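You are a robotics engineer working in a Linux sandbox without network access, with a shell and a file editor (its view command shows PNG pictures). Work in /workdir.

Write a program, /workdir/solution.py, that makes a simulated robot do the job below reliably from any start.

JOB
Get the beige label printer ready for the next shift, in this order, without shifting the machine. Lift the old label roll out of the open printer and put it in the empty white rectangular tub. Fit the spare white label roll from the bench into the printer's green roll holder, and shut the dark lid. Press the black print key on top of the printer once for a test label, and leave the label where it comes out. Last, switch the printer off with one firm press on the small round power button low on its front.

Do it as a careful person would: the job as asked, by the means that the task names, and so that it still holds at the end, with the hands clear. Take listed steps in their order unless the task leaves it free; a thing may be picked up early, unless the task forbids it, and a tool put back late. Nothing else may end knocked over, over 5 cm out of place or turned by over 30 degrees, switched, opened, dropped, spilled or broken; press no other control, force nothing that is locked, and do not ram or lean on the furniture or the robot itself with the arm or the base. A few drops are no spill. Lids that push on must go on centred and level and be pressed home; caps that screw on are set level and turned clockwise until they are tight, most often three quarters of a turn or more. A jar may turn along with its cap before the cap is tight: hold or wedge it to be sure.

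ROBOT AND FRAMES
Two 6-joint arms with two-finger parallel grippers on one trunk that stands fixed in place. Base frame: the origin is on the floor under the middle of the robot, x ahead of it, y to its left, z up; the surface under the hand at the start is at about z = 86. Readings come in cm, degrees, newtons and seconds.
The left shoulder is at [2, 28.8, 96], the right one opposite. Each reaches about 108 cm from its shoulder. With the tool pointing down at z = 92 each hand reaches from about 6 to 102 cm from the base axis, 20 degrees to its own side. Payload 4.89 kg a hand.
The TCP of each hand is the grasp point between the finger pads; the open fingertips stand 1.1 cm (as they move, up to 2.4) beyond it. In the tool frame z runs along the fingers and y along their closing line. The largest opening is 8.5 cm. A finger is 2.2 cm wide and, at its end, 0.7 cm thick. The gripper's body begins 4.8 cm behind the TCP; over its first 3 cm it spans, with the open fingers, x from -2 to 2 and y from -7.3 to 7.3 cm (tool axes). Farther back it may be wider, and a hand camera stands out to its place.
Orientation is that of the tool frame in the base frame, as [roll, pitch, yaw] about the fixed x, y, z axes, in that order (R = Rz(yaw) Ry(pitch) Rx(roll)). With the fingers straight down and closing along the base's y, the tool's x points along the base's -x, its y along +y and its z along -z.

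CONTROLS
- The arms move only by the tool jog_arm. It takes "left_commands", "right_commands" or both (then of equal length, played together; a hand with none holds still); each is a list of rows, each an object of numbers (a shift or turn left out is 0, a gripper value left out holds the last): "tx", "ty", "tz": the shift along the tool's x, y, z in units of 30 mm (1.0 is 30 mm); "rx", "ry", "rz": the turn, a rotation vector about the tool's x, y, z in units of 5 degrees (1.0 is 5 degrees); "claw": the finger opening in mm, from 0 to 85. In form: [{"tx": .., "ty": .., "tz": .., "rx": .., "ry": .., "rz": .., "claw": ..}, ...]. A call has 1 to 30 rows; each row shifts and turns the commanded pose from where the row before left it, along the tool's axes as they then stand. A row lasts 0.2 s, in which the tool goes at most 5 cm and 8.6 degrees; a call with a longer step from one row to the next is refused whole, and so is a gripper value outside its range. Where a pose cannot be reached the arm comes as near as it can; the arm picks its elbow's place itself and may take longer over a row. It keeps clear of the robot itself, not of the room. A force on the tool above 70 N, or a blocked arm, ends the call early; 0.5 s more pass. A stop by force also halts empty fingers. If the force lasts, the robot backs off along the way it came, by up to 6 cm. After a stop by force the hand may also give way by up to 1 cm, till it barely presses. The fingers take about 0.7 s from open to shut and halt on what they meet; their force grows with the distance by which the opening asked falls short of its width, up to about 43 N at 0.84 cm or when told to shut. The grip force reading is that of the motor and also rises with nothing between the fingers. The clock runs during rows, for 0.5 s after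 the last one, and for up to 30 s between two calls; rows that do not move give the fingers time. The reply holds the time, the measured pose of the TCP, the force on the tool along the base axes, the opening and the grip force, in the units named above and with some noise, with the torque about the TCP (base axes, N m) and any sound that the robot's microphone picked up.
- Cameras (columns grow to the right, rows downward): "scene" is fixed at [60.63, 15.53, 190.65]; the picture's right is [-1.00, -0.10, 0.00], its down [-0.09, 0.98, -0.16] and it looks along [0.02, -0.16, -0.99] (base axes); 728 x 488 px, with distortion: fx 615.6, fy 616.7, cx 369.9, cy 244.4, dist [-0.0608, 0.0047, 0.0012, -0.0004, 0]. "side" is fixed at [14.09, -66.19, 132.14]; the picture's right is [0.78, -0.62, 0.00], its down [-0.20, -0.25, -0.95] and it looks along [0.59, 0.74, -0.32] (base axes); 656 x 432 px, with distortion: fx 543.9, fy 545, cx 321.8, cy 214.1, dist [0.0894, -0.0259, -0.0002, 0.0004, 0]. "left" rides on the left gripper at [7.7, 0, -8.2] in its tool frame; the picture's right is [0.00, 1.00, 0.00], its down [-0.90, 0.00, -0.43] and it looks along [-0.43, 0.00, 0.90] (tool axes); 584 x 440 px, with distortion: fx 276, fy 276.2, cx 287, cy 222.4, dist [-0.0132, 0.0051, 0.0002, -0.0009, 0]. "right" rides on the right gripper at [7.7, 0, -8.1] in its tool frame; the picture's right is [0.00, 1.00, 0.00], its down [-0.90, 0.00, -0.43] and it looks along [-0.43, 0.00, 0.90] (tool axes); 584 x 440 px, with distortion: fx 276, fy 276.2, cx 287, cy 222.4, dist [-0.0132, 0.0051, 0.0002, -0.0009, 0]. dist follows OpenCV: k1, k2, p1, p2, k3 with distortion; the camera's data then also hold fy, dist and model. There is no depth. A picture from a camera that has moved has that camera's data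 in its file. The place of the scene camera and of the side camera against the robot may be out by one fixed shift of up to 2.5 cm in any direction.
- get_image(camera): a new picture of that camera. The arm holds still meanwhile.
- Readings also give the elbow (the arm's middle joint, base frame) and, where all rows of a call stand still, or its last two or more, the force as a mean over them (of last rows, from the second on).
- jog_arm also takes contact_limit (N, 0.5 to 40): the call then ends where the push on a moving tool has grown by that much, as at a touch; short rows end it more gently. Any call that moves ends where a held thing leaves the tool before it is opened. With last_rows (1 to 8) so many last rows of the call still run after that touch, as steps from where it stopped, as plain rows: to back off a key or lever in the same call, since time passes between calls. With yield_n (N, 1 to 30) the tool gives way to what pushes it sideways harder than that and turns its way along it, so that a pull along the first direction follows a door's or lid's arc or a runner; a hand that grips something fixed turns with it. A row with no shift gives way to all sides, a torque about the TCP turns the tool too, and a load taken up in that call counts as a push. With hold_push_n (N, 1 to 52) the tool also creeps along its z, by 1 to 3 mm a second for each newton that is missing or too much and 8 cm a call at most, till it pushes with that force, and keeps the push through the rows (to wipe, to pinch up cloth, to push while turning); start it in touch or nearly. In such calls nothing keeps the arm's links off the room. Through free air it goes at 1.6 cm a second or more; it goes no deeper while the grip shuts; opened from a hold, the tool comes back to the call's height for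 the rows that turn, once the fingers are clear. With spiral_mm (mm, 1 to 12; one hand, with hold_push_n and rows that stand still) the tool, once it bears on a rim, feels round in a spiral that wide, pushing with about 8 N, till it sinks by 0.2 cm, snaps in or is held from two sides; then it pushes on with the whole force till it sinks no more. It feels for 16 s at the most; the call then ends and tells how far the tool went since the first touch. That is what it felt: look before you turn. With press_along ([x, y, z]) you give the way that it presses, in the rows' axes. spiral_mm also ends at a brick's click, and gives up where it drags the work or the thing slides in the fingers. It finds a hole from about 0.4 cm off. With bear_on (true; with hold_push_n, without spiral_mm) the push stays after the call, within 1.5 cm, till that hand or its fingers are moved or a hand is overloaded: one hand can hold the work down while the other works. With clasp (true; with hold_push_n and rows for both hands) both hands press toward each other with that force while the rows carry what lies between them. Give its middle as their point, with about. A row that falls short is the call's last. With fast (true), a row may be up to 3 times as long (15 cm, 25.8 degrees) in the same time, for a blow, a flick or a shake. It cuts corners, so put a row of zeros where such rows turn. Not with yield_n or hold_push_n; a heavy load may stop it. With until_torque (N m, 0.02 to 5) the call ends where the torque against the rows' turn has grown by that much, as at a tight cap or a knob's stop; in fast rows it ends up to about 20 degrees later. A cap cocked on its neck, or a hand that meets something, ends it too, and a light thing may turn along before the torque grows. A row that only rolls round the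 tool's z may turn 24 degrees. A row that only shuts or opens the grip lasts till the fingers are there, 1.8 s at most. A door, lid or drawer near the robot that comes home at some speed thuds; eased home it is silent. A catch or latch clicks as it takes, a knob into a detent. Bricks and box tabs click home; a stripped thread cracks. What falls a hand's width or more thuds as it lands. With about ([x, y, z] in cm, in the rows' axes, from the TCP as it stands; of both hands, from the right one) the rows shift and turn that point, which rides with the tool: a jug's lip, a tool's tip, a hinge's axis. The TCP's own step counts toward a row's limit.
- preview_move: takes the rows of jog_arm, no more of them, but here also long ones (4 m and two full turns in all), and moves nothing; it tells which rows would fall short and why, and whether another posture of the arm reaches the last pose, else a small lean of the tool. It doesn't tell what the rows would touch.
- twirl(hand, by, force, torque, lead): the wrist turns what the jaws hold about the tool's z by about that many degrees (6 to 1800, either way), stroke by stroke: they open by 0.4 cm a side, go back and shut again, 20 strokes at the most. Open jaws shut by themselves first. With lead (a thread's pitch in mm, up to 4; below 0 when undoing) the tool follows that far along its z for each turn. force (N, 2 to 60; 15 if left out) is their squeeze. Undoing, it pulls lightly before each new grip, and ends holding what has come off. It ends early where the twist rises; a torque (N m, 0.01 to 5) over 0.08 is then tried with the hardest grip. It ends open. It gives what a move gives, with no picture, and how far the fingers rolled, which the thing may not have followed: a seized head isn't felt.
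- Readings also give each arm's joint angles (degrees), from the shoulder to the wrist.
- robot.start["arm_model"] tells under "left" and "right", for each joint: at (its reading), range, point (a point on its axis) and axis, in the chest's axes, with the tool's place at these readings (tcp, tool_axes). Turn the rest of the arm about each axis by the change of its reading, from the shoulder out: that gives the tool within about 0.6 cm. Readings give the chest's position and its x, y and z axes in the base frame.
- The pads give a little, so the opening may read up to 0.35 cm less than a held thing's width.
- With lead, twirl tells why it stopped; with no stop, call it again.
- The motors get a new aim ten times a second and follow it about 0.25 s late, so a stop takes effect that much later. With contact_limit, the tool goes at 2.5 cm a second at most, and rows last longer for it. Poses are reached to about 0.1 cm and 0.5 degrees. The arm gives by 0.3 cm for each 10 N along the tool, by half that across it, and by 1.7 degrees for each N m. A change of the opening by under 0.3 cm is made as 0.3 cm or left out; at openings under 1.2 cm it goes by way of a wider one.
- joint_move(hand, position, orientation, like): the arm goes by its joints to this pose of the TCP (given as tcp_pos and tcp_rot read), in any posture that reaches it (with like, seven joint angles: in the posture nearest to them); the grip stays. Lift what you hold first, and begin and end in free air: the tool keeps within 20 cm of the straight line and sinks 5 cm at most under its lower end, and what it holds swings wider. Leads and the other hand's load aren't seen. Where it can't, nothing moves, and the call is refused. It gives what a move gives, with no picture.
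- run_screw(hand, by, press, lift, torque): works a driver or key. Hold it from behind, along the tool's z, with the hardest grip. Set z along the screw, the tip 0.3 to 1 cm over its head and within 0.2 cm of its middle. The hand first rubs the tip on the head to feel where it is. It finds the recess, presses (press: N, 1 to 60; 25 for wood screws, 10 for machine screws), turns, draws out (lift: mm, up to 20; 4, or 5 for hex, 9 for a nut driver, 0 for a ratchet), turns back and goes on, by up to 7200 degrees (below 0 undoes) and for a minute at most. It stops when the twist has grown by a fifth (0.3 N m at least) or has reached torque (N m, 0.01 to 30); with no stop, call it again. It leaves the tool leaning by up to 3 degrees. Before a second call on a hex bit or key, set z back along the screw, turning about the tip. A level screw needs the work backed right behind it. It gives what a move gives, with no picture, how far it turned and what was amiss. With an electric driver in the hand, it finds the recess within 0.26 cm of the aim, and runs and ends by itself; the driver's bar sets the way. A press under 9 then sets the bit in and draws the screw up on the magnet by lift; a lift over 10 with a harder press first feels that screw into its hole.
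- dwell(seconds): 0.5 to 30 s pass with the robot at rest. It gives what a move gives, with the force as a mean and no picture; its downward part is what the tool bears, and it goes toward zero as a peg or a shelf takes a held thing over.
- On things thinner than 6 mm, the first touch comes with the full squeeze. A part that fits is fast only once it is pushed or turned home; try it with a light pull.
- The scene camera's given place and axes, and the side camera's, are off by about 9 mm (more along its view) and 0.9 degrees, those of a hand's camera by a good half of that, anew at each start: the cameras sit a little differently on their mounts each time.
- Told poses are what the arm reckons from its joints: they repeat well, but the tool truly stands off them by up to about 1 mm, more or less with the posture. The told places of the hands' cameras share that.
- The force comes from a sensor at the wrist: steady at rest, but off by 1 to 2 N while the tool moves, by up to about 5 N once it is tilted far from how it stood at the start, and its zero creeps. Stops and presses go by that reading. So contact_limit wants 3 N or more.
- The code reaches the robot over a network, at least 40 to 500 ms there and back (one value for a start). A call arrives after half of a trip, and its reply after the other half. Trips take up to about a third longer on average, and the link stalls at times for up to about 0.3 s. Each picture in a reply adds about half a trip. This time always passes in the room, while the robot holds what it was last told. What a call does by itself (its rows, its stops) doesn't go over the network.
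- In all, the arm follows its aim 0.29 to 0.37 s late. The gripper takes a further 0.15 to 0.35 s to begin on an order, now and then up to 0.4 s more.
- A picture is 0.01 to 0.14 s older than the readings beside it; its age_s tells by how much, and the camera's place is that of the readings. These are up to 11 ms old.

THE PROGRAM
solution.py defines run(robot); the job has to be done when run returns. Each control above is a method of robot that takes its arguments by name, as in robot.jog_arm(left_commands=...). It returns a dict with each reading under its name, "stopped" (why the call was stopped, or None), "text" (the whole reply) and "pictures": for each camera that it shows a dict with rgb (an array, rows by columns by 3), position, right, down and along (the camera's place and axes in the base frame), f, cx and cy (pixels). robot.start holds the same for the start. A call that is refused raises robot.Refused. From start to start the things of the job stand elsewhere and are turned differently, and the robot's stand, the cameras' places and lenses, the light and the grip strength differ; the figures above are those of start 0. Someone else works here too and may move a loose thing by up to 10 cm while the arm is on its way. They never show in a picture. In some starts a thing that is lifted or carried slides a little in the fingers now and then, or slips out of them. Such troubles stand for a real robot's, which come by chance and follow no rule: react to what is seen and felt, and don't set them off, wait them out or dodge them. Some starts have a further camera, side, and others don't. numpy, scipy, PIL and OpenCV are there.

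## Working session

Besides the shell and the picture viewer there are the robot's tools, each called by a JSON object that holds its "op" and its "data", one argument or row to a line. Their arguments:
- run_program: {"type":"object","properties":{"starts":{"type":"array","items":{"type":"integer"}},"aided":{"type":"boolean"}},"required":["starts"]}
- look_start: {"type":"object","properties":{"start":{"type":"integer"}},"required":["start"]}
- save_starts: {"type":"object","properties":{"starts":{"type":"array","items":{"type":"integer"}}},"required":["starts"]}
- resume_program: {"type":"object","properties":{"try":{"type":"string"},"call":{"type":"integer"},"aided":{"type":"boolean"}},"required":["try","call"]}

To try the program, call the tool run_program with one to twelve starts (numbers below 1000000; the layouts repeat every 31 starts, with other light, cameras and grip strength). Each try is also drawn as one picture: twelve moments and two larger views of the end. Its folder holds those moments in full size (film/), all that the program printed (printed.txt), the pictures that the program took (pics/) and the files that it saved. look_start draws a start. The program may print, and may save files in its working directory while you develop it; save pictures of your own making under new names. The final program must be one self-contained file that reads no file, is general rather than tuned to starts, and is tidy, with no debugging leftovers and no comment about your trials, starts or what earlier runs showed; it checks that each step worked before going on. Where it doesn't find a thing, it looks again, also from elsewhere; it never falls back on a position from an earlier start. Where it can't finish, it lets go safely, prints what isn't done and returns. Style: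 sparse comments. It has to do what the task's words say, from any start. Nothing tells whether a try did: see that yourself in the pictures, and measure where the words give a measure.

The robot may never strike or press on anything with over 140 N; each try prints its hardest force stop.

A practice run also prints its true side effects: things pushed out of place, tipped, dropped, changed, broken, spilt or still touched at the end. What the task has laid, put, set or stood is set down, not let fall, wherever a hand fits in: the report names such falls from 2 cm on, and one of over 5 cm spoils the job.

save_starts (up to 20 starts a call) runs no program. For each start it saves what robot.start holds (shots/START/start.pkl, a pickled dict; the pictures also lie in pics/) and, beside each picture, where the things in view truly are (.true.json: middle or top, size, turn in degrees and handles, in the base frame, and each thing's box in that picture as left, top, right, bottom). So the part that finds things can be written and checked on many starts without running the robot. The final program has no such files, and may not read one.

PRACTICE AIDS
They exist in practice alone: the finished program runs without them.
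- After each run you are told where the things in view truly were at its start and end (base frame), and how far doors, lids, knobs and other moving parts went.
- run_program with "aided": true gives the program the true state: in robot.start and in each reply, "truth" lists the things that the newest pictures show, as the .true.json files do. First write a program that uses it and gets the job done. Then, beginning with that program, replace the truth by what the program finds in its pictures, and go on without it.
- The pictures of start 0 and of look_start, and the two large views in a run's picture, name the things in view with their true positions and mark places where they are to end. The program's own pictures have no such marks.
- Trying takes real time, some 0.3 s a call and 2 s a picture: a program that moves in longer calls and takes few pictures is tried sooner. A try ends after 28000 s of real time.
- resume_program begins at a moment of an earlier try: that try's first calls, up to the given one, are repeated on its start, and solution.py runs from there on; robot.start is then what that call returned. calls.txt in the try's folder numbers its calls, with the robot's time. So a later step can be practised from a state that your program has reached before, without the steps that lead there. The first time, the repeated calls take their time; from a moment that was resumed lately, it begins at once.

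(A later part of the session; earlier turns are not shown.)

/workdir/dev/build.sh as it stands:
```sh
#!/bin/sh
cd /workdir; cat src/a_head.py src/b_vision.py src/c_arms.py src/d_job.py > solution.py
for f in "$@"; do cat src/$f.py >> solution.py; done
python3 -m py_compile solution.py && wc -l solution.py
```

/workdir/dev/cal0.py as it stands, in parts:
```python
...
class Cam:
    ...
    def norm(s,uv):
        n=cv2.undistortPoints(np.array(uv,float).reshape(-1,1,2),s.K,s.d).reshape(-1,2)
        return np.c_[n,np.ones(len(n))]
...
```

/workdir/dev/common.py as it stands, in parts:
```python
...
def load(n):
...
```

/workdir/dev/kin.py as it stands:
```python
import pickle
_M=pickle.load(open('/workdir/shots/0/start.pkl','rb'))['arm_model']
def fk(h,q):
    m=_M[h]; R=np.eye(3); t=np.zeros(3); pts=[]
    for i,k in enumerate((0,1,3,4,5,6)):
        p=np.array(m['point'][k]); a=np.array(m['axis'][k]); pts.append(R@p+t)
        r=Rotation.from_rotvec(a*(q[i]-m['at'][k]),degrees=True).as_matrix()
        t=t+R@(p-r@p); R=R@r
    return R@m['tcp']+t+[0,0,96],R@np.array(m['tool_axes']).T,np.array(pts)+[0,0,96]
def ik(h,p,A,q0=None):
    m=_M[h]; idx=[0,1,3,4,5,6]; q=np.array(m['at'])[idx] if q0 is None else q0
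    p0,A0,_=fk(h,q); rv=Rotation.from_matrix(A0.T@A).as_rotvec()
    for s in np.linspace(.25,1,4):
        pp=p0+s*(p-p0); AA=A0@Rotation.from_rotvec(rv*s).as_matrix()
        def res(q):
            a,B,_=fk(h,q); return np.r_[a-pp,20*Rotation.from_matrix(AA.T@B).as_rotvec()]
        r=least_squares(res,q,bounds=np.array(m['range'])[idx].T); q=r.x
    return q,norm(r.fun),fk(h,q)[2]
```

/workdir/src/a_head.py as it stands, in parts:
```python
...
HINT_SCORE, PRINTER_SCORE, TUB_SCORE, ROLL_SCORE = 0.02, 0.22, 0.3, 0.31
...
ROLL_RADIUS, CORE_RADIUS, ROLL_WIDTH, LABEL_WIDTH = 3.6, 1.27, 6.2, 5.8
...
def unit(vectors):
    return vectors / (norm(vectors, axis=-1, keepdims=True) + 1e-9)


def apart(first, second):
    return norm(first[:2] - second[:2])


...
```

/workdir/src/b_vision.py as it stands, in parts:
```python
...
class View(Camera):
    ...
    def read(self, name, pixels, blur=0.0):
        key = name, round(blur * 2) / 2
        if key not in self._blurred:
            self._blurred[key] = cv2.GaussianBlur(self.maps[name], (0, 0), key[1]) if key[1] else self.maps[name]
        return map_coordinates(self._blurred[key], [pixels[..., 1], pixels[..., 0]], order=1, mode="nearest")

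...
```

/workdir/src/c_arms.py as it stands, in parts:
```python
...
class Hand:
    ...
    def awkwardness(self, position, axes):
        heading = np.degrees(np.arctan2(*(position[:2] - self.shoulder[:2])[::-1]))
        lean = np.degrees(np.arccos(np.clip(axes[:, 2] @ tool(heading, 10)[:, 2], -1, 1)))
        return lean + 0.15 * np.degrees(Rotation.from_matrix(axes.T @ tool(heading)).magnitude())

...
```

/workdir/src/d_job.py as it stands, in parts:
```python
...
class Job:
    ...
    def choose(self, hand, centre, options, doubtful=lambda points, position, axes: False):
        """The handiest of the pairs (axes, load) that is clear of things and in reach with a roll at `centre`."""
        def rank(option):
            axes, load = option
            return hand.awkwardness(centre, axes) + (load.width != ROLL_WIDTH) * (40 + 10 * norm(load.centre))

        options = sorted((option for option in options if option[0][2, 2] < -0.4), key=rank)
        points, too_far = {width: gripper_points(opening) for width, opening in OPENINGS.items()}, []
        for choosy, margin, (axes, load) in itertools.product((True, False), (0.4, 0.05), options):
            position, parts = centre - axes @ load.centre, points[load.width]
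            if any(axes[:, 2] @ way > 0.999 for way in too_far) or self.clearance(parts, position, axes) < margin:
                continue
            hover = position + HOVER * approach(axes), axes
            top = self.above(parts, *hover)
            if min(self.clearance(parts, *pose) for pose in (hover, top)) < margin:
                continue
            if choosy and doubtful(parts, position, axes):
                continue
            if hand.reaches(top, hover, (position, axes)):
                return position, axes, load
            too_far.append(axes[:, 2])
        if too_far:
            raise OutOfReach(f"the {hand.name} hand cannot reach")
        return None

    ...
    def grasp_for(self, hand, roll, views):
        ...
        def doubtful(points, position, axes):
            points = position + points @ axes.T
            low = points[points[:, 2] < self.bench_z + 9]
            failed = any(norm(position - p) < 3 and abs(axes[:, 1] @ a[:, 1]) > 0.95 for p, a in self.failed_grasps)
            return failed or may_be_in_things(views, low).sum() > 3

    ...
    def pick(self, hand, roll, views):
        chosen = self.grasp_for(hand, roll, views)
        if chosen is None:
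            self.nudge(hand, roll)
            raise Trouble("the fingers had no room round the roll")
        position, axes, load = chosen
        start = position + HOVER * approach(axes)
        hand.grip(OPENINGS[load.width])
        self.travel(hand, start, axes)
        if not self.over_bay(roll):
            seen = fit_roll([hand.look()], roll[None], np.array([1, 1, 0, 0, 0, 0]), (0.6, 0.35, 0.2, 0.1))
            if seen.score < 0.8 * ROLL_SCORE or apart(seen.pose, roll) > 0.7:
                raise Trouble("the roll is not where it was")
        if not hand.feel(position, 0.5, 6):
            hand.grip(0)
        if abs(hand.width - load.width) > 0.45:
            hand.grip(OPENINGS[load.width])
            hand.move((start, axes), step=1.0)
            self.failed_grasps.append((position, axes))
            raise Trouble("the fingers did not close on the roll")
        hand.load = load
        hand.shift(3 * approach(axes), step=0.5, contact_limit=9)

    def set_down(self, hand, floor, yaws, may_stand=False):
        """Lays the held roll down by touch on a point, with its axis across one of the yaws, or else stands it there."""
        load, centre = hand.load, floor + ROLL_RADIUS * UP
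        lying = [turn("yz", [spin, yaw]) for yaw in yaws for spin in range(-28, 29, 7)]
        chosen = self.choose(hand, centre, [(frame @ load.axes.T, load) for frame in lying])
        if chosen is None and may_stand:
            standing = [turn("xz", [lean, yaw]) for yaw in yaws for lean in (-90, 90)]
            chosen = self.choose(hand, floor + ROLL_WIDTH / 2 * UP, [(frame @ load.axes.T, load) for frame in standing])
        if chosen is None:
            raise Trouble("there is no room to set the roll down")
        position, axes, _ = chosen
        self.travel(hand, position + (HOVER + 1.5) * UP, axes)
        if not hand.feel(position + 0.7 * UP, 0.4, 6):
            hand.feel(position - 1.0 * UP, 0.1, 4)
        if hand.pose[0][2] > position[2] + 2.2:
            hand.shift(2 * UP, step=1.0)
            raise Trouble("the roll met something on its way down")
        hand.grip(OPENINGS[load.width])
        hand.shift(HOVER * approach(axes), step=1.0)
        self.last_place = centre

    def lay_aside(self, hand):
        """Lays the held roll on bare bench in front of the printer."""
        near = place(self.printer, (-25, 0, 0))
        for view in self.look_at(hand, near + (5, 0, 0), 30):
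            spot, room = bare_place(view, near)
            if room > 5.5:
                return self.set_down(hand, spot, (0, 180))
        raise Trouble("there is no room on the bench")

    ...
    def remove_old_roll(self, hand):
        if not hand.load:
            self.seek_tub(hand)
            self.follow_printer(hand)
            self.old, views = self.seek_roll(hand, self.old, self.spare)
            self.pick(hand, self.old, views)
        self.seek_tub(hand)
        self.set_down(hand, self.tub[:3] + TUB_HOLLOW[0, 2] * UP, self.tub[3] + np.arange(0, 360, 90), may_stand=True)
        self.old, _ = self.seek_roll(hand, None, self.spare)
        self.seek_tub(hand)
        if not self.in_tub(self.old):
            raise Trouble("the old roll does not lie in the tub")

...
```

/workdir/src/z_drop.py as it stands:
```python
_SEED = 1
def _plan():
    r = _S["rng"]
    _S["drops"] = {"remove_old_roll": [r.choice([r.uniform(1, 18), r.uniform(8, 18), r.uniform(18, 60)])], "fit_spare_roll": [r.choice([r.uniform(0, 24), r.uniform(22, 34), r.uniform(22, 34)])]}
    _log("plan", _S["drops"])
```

```bash
cd /workdir && grep -h "blocke\|SHORT" runs/020*/log.txt | cut -c1-330; python3 dev/dg.py '020_*'; grep -n "fit_roll\|choose\|find_rolls\| v[0-9]" runs/020_start46/log.txt | sed 's/   */ /g' | cut -c1-140 | sed -n 38,62p
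```

```text
  SHORT t: 51.6
  SHORT t: 152.6
start39 
 drop@[-0.3 -7.3 18.8] [-0.9 0.2 6.6]y0l-49 N [0.3 0.3 6.5]y0l-46 G7.2 ok
 drop@[-3.1 2.6 18.7] [-6.2 5.7 12.3]y-1l-0 G6.2 ok
start41 
 drop@[-0.8 -9. 18.7] [-1.2 -0.2 6.6]y1l45 N [0.5 -0.3 6.5]y-0l44 G7.2 ok
 drop@[-14. 12.6 18.7] [-17.1 17.3 3.6]y-0l0 G6.2 !the roll is not where [-19.2 9.1 3.7]y-38l1 G6.2 ok
start42 
 drop@[-2.3 -12.4 18.9] [0.5 -12.2 3.3]y-90l-90 G7.2 ok
 drop@[-1.7 1.4 18.6] [-0. 0.5 6.6]y0l-44 G7.2 ok ASIDE
start44 
 drop@[-1.2 -12.9 18.8] [-0.2 -12. 3.2]y45l90 G7.2 ok
 drop@[-0.3 -0.2 17.2] [-1.7 -0.5 6.7]y-0l42 N [-0.1 -0.4 6.7]y-0l44 G7.2 ok ASIDE
start46 
 drop@[-3.6 -14.1 18.9] [-2.5 -13.6 3.7]y1l-0 G6.2 ok
 drop@[-6. 5.3 18.7] [-8.4 11. 3.3]y90l90 G7.2 !the roll is not where [-8.4 11.1 3.3]y90l90 G7.2 !the roll is not where [-8.4 11.1 3.2]y-90l-90 G7.2 !the roll is not where [-8.4 11.1 3.3]y-90l-90 G7.2 !the roll is not where g !the roll is not where [-8.3 11.1 3.3]y-90l-90 G7.2 !the roll is not where [-8.4 11. 3.2]y-90l-90 G7.2 !the roll is not where [-8.4 11.1 3.3]y45l90 G7.2 !the roll is not where [-8.4 11.1 3.2]y-90l-90 G7.2 !the roll is not where 
83: find_rolls: [76.41 26.04 89.25 0.02 0.02 -1. ] s0.51 | [76.2 23.91 91.83 -0.12 0.22 0.97] s0.17
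84: v34 #142 left [ 78.22 31.06 104.74] | 
85: v35 #145 left [ 78.28 21.05 104.68] | 
86: find_rolls: [76.31 26.04 89.27 -0.01 0. 1. ] s0.48 | [88.63 17.96 93.07 0.3 0.92 -0.26] s0.15
87: choose: [76.38 26.19 90.84] z[-0.2 -0.37 -0.91] y[ 0.87 -0.5 0.01] [ 0.51 -0. 1.49] 7.2
89: v36 #150 left [76.38 26.17 96.85] | 
90: fit_roll: [76.57 26.21 89.27 -0.01 0. 1. ] s0.20
93: v37 #153 left [ 80.85 15.03 106.29] | 
95: v38 #156 left [ 78.15 30.96 104.69] | 
96: v39 #159 left [ 78.19 21.05 104.73] | 
97: find_rolls: [76.34 26.06 89.26 -0.01 0. 1. ] s0.47 | [88.78 17.9 92.94 0.24 0.95 -0.2 ] s0.17
98: choose: [76.41 26.2 90.82] z[-0.22 -0.35 -0.91] y[ 0.84 -0.55 0.01] [ 0.51 -0. 1.49] 7.2
100: v40 #164 left [76.32 26.26 96.85] | 
101: fit_roll: [76.57 26.18 89.26 -0.01 0. 1. ] s0.22
104: v41 #167 left [ 80.96 14.95 106.22] | 
106: v42 #170 left [ 78.06 31.06 104.76] | 
107: v43 #173 left [ 78.17 21.03 104.69] | 
108: find_rolls: [76.34 26.07 89.25 0.01 0. -1. ] s0.48 | [88.84 17.89 92.88 0.2 0.97 -0.15] s0.17
109: choose: [76.41 26.22 90.82] z[-0.19 -0.37 -0.91] y[ 0.88 -0.47 0.01] [ 0.51 -0. 1.49] 7.2
111: v44 #178 left [76.41 26.22 96.8 ] | 
112: fit_roll: [76.54 26.25 89.25 0.01 0. -1. ] s0.19
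115: v45 #181 left [ 80.87 15.03 106.33] | 
117: v46 #184 left [ 78.15 30.97 104.72] | 
118: v47 #187 left [ 78.26 21.15 104.64] | 
119: find_rolls: [76.33 26.05 89.3 0.01 0. -1. ] s0.47 | [74.91 13.57 92.81 -0.26 -0.85 0.46] s0.17
```

```bash
cd /workdir && grep -A22 "SHORT" runs/020*/log.txt | cut -c1-260 | grep -v "_tcp\|_ft_\|moment\|gripper\|joint\|elbow\|chest" | head -20; cat dev/t24.py; python3 dev/t24.py 020_start46/v36 020_start46/v35
```

```text
runs/020_start41/log.txt:  SHORT t: 51.6
runs/020_start41/log.txt-ri
runs/020_start41/log.txt- v15 #35 right [ 79.43   9.72 106.39] | 
runs/020_start41/log.txt-   find_printer: [84.84  9.98 85.98 -0.16] s0.59 | [ 87.94  -8.16  85.98 -50.77] s0.02
runs/020_start41/log.txt- v16 #41 right [ 77.44  14.13 104.73] | 
runs/020_start41/log.txt- v17 #45 right [ 85.     4.77 104.82] | 
runs/020_start41/log.txt-   find_rolls: [84.76 10.12 90.39  0.01 -1.   -0.02] s0.42 | [93.02  7.69 90.51 -0.59  0.01 -0.8 ] s0.17
runs/020_start41/log.txt-   choose: [84.09  9.99 93.97] z[ 0.41 -0.   -0.91] y[0. 1. 0.] [0.77 0.   3.58] 6.2
runs/020_start41/log.txt-  #49 t65.9 right 1 [] -> [85.0, 4.78, 104.81] F[-1.0, -0.1, -1.8] w7.64  
runs/020_start41/log.txt-  #52 t72.6 right 14 [6] -> [84.05, 9.97, 93.96] F[-1.5, -2.2, -0.2] w7.6  
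runs/020_start41/log.txt-  #53 t75.1 right 1 [] -> [84.05, 9.98, 93.98] F[-1.3, -1.7, -0.1] w6.2  
runs/020_start41/log.txt-  #55 t78.3 right 7 [9] -> [84.02, 9.98, 96.94] F[-1.1, -1.7, -2.8] w6.2  
runs/020_start41/log.txt-  DROP at [83.93, 1.0, 104.68] 
runs/020_start41/log.txt-  #58 t82.9 right 1 [] -> [83.94, 0.99, 104.69] F[-0.9, -1.4, -0.3] w0.0  
runs/020_start41/log.txt-   !! the roll slipped out of the fingers
--
runs/020_start41/log.txt:  SHORT t: 152.6
runs/020_start41/log.txt-ri
runs/020_start41/log.txt- v26 #111 right [ 78.88  14.39 105.67] | 
runs/020_start41/log.txt- v27 #114 right [ 85.37   4.91 106.25] | 
exec(open('dev/lib.py').read())
ims=[]
for a in sys.argv[1:]:
    d=rec(f'runs/{a}.pkl'); ims.append(d['pic']['rgb'][:330,60:524,::-1])
sheet(ims,3)
```

View /workdir/view/m.png

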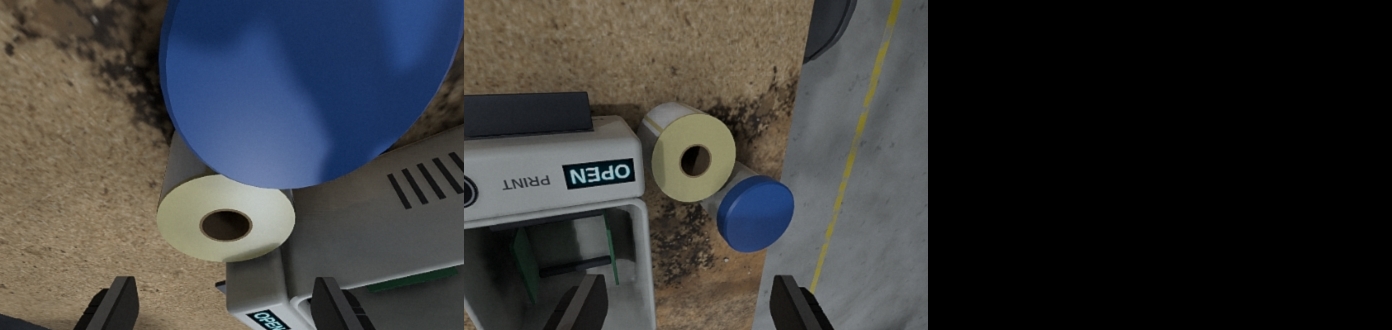

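```bash
cd /workdir && for r in 019_start42 019_start44 019_start46; do grep -B4 "arm was block" runs/$r/log.txt | grep choose | tail -1; done; cat > dev/t26.py <<'E'
exec(open('dev/lib.py').read()); exec(open('dev/kin.py').read())
import re
def arr(s): return np.array([float(x) for x in s.split()])
for r in sys.argv[1:]:
  for f in sorted(glob.glob(f'runs/{r}/log.txt')):
    h=None
    for l in open(f):
        m=re.match(r' v\d+ #\d+ (\w+)',l)
        if m: h=m[1]
        m=re.search(r'choose: \[([^]]*)\] z\[([^]]*)\] y\[([^]]*)\]',l)
        if m:
            p,z,y=map(arr,m.groups()); z=unit(z); y=unit(y-z*(y@z)); A=np.c_[np.cross(y,z),y,z]
            if z[2]<-0.8: continue
            q,e,pts=ik(h,p,A); print(f[9:16],h,p,z,'err',round(e,1),'q',q.round(),'j5',pts[3].round(),'j6',pts[4].round())
E
python3 dev/t26.py '019_*' '020_*' '018_*'
```

```text
   choose: [55.03 14.45 89.7 ] z[ 0.1   0.91 -0.41] y[ 0.97 -0.    0.24] [0.   0.25 0.4 ] 7.2
   choose: [59.72 14.62 89.74] z[ 0.1   0.91 -0.41] y[ 0.97 -0.    0.24] [0.  0.  0.4] 7.2
   choose: [60.72 19.25 89.79] z[ 0.1   0.91 -0.41] y[ 0.97 -0.    0.24] [0.  0.  0.4] 7.2
start39 right [ 56.76 -28.96  90.14] [ 0.55 -0.61 -0.57] err 0.0 q [  20.   26.  128.  182.  140. -125.] j5 [ 40. -29.  99.] j6 [ 35. -17.  99.]
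start41 right [ 68.36 -13.95  90.15] [ 0.52 -0.47 -0.71] err 0.0 q [  26.   35.   99.  154.  131. -119.] j5 [ 53. -18. 104.] j6 [ 47.  -7. 104.]
start42 right [55.03 14.45 89.7 ] [ 0.1   0.91 -0.41] err 0.0 q [ 23.  45. 105. 198.  37. 129.] j5 [ 51. -22.  92.] j6 [ 46. -10.  92.]
start44 right [59.72 14.62 89.74] [ 0.1   0.91 -0.41] err 0.0 q [ 22.  47.  98. 192.  36. 127.] j5 [ 56. -22.  92.] j6 [ 51. -10.  92.]
start46 right [60.72 19.25 89.79] [ 0.1   0.91 -0.41] err 0.0 q [ 25.  51.  90. 191.  39. 131.] j5 [ 58. -17.  92.] j6 [52. -5. 92.]
start39 right [ 55.91 -28.43  90.2 ] [ 0.54 -0.47 -0.7 ] err 0.0 q [  17.   19.  131.  178.  127. -122.] j5 [ 38. -32. 102.] j6 [ 34. -20. 102.]
start42 left [55.19 28.55 89.87] [ 0.17 -0.71 -0.69] err 0.0 q [-22.  11. 129. 131.  44.  59.] j5 [ 37.  54. 108.] j6 [ 42.  42. 108.]
start44 left [59.87 28.86 89.91] [ 0.17 -0.71 -0.69] err 0.0 q [-20.  16. 122. 131.  44.  61.] j5 [ 42.  54. 108.] j6 [ 46.  43. 108.]
start30 right [69.48 -8.66 93.88] [-0.14  0.61 -0.78] err 0.0 q [  4.  33.  84. 110.  52. -24.] j5 [ 64. -37. 114.] j6 [ 63. -24. 114.]
start30 left [59.67 23.81 89.84] [ 0.17 -0.71 -0.69] err 0.0 q [-14.  17. 123. 139.  43.  69.] j5 [ 43.  51. 107.] j6 [ 46.  38. 107.]
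start36 right [ 64.67 -10.74  90.11] [-0.17  0.8  -0.57] err 0.0 q [ -1.  32.  97. 111.  37.  67.] j5 [ 59. -43. 107.] j6 [ 59. -30. 107.]
start41 right [ 67.93 -13.87  90.11] [ 0.61 -0.55 -0.57] err 0.0 q [  29.   39.  100.  164.  141. -121.] j5 [ 51. -16. 100.] j6 [ 45.  -5. 100.]
start42 right [66.42 -9.38 90.12] [-0.14  0.81 -0.57] err 0.0 q [ -0.  34.  95. 115.  36.  73.] j5 [ 60. -42. 106.] j6 [ 60. -29. 106.]
start43 right [ 59.7  -21.58  90.12] [ 0.36  0.74 -0.57] err 0.0 q [-14.  21. 131. 169.  36. 110.] j5 [ 39. -49. 101.] j6 [ 42. -37. 101.]
start43 left [59.73  6.37 89.81] [ 0.14 -0.82 -0.56] err 0.0 q [  3.  29. 119. 165.  36.  95.] j5 [ 47.  39. 100.] j6 [ 47.  27. 100.]
start44 right [ 77.58 -18.84  90.11] [ 0.49 -0.66 -0.57] err 0.0 q [  22.   46.   84.  149.  143. -114.] j5 [ 62. -18. 101.] j6 [ 57.  -6. 101.]
start44 left [59.64 29.14 89.85] [ 0.17 -0.71 -0.69] err 0.0 q [-21.  16. 122. 130.  44.  61.] j5 [ 42.  55. 108.] j6 [ 46.  43. 108.]
start45 left [60.43  4.74 89.87] [ 0.14 -0.82 -0.56] err 0.0 q [  5.  30. 117. 167.  36.  97.] j5 [ 49.  38. 100.] j6 [ 48.  25. 100.]
start47 left [59.95 -1.26 89.89] [ 0.09 -0.71 -0.7 ] err 0.0 q [ 13.  30. 109. 158.  48. 108.] j5 [ 52.  30. 103.] j6 [ 49.  18. 103.]
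```

```bash
cd /workdir && cat > dev/sub.py <<'E'
def sub(path, a, b, n=1):
    s=open(path).read(); assert s.count(a)>=1, (path,a); assert n==0 or s.count(a)==n,(path,a,s.count(a)); open(path,'w').write(s.replace(a,b))
A,B,C,D='src/a_head.py','src/b_vision.py','src/c_arms.py','src/d_job.py'
E
python3 - <<'E'
exec(open('dev/sub.py').read())
sub(D,'''            return hand.awkwardness(centre, axes) + (load.width != ROLL_WIDTH) * (40 + 10 * norm(load.centre))
''','''            end_on = abs(load.axes[2, 1]) > 0.85
            return hand.awkwardness(centre, axes) + (load.width != ROLL_WIDTH) * (40 + 10 * norm(load.centre) + 60 * end_on)
''')
sub(D,'option[0][2, 2] < -0.4)','option[0][2, 2] < -0.55)')
sub(D,'''    def set_down(self, hand, floor, yaws, may_stand=False):''','''    def set_down(self, hand, floor, yaws):''')
sub(D,'''        if chosen is None and may_stand:''','''        if chosen is None:''')
sub(D,''', may_stand=True)''',''')''')
sub(D,'''self.set_down(hand, spot, (0, 180))''','''self.set_down(hand, spot, (0, 180))''')
sub(D,'''            failed = any(norm(position - p) < 3 and abs(axes[:, 1] @ a[:, 1]) > 0.95 for p, a in self.failed_grasps)
''','''            failed = any(apart(roll, spot) < 1 and abs(axes[:, 1] @ way) > 0.95 for spot, way in self.failed_grasps)
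''')
sub(D,'''            if seen.score < 0.8 * ROLL_SCORE or apart(seen.pose, roll) > 0.7:
''','''            if seen.score < 0.6 * ROLL_SCORE or apart(seen.pose, roll) > 0.7:
                self.failed_grasps.append((roll, axes[:, 1]))
''')
sub(D,'''            self.failed_grasps.append((position, axes))''','''            self.failed_grasps.append((roll, axes[:, 1]))''')
sub('src/z_drop.py','_SEED = 1','_SEED = 2')
E
grep -h "fit_roll" runs/01[6-9]*/log.txt runs/02*/log.txt | sed 's/.* s//' | sort -n | uniq -c | tr '\n' ' '; grep -B12 "not where it was" runs/020_start41/log.txt | grep "fit_roll\|find_rolls\|roll \[" | cut -c1-150;  dev/build.sh z_debug z_drop
```

```text
      1 0.05       1 0.18       2 0.19       2 0.20       3 0.22       1 0.23       1 0.35       2 0.36       2 0.37       4 0.38       2 0.39       2 0.40       1 0.41       1 0.42       1 0.44       1 0.45       1 0.56       1 0.58       2 0.59       1 0.61       2 0.62       6 0.63       6 0.64      10 0.65      13 0.66       3 0.67       1 0.68       2 0.69       1 0.70  v36 #174 left [ 80.83   9.98 106.25] | roll [67.7, 27.3, 89.6] -90.0
   find_rolls: [67.65 27.28 89.68 -0.01  1.    0.01] s0.53 | [81.74 26.8  92.39 -0.87 -0.08 -0.49] s0.15
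   find_rolls: [67.63 27.3  89.61 -0.   -1.   -0.  ] s0.55 | [61.79 42.47 97.05 -0.01  0.68  0.73] s0.16
 v41 #191 left [67.26 27.29 99.02] | roll [65.5, 19.0, 89.6] -128.0
   fit_roll: [65.77 28.12 89.58 -0.   -1.    0.  ] s0.05
1238 solution.py
```

```bash
cd /workdir && for r in 018_start41 019_start41 020_start41; do echo $r; grep "| .*\(roll\|tub\|nter\) \[\|DROP\|^==" runs/$r/log.txt | sed 's/   */ /g' | cut -c1-150; done
```

```text
018_start41
== calibrate_cameras t 0.0 call 0
== survey t 21.7 call 16
 v11 #19 left [ 76.9 9.92 119.74] | roll [84.7, 10.0, 90.4] -90.0; tub [69.4, -15.0, 86.2] -42.0; roll [67.3, 26.0, 89.5] -90.0; nter [82.2, 10.0, 90.
== remove_old_roll t 42.2 call 26
 DROP at [84.09, 0.96, 104.69] 
== remove_old_roll t 83.1 call 59
 v18 #62 right [ 70.43 -14.94 105.37] | roll [83.9, 10.2, 92.5] -90.0
== nudge t 106.9 call 87
== remove_old_roll t 124.7 call 94
 v24 #98 right [ 70.44 -14.91 105.4 ] | roll [84.1, 10.3, 92.5] -90.0
== nudge t 140.8 call 113
== remove_old_roll t 157.6 call 120
 v28 #123 right [ 70.45 -14.96 105.33] | roll [84.2, 10.3, 92.5] -90.0
== nudge t 171.3 call 138
== remove_old_roll t 188.5 call 145
 v32 #148 right [ 70.36 -15. 105.33] | roll [84.5, 10.3, 92.5] -90.0
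 v36 #175 right [ 73.36 -15. 105.44] | roll [72.7, -15.0, 103.6] 0.0
 v37 #185 right [ 71.29 -9.92 104.72] | roll [69.4, -15.2, 89.9] 138.0
== fit_spare_roll t 267.1 call 193
 DROP at [84.32, 9.91, 101.43] thud
== fit_spare_roll t 304.4 call 216
 v44 #219 left [ 80.93 9.95 106.29] | roll [84.9, 9.8, 90.4] -91.0
 v47 #244 left [ 85. 14.96 104.83] | roll [84.8, 9.9, 90.3] -91.0
== shut_lid t 350.3 call 248
== print_label t 382.0 call 262
== switch_off t 401.5 call 274
019_start41
== calibrate_cameras t 0.0 call 0
== survey t 21.8 call 16
 v11 #20 left [ 76.98 9.99 119.65] | roll [84.7, 10.0, 90.4] -90.0; tub [69.4, -15.0, 86.2] -42.0; roll [67.3, 26.0, 89.5] -90.0; nter [82.2, 10.0, 90
== remove_old_roll t 44.7 call 27
 DROP at [84.0, 0.96, 104.56] 
== remove_old_roll t 85.4 call 60
 v18 #63 right [ 70.49 -15.02 105.36] | roll [83.9, 10.3, 92.5] -90.0
== nudge t 107.3 call 87
== remove_old_roll t 135.8 call 94
 v24 #97 right [ 70.5 -14.98 105.41] | roll [85.3, 10.3, 92.5] -90.0
== remove_old_roll t 174.4 call 123
== remove_old_roll t 175.8 call 125
== remove_old_roll t 177.0 call 127
 v28 #130 right [ 73.45 -15.08 105.38] | roll [72.7, -15.1, 104.0] 0.0
 v29 #140 right [ 71.29 -9.92 104.66] | roll [69.7, -14.9, 90.0] 138.0
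== fit_spare_roll t 215.4 call 147
 DROP at [84.28, 9.91, 101.29] thud
== fit_spare_roll t 252.2 call 170
 v36 #173 left [ 80.85 9.92 106.29] | roll [84.9, 10.1, 90.4] -92.0
 v39 #198 left [ 85.03 15.03 104.8 ] | roll [84.8, 9.8, 90.3] -92.0
== shut_lid t 295.5 call 201
== print_label t 328.3 call 215
== switch_off t 348.0 call 227
020_start41
== calibrate_cameras t 0.0 call 0
== survey t 21.8 call 16
 v11 #19 left [ 76.91 9.91 119.6 ] | roll [84.7, 10.0, 90.4] -90.0; tub [69.4, -15.0, 86.2] -42.0; roll [67.3, 26.0, 89.5] -90.0; nter [82.2, 10.0, 90
== remove_old_roll t 42.5 call 26
 DROP at [83.93, 1.0, 104.68] 
== remove_old_roll t 86.0 call 60
 v18 #63 right [ 70.46 -14.96 105.39] | roll [83.4, 9.7, 92.5] 90.0
== nudge t 109.0 call 87
== remove_old_roll t 139.2 call 94
 v24 #97 right [ 70.4 -14.95 105.44] | roll [85.2, 9.7, 92.5] 90.0
 v28 #131 right [ 73.45 -15.06 105.46] | roll [71.5, -15.1, 103.8] 0.0
 v29 #141 right [ 71.31 -9.95 104.74] | roll [69.6, -14.7, 89.9] -42.0
== fit_spare_roll t 215.8 call 148
 DROP at [70.68, 22.62, 104.65] 
== fit_spare_roll t 249.7 call 171
 v36 #174 left [ 80.83 9.98 106.25] | roll [67.7, 27.3, 89.6] -90.0
 v41 #191 left [67.26 27.29 99.02] | roll [65.5, 19.0, 89.6] -128.0
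== fit_spare_roll t 272.6 call 191
 v48 #226 left [ 85.05 14.87 104.82] | roll [84.7, 9.9, 90.3] -90.0
== shut_lid t 331.6 call 231
== print_label t 365.0 call 246
== switch_off t 384.6 call 258
```

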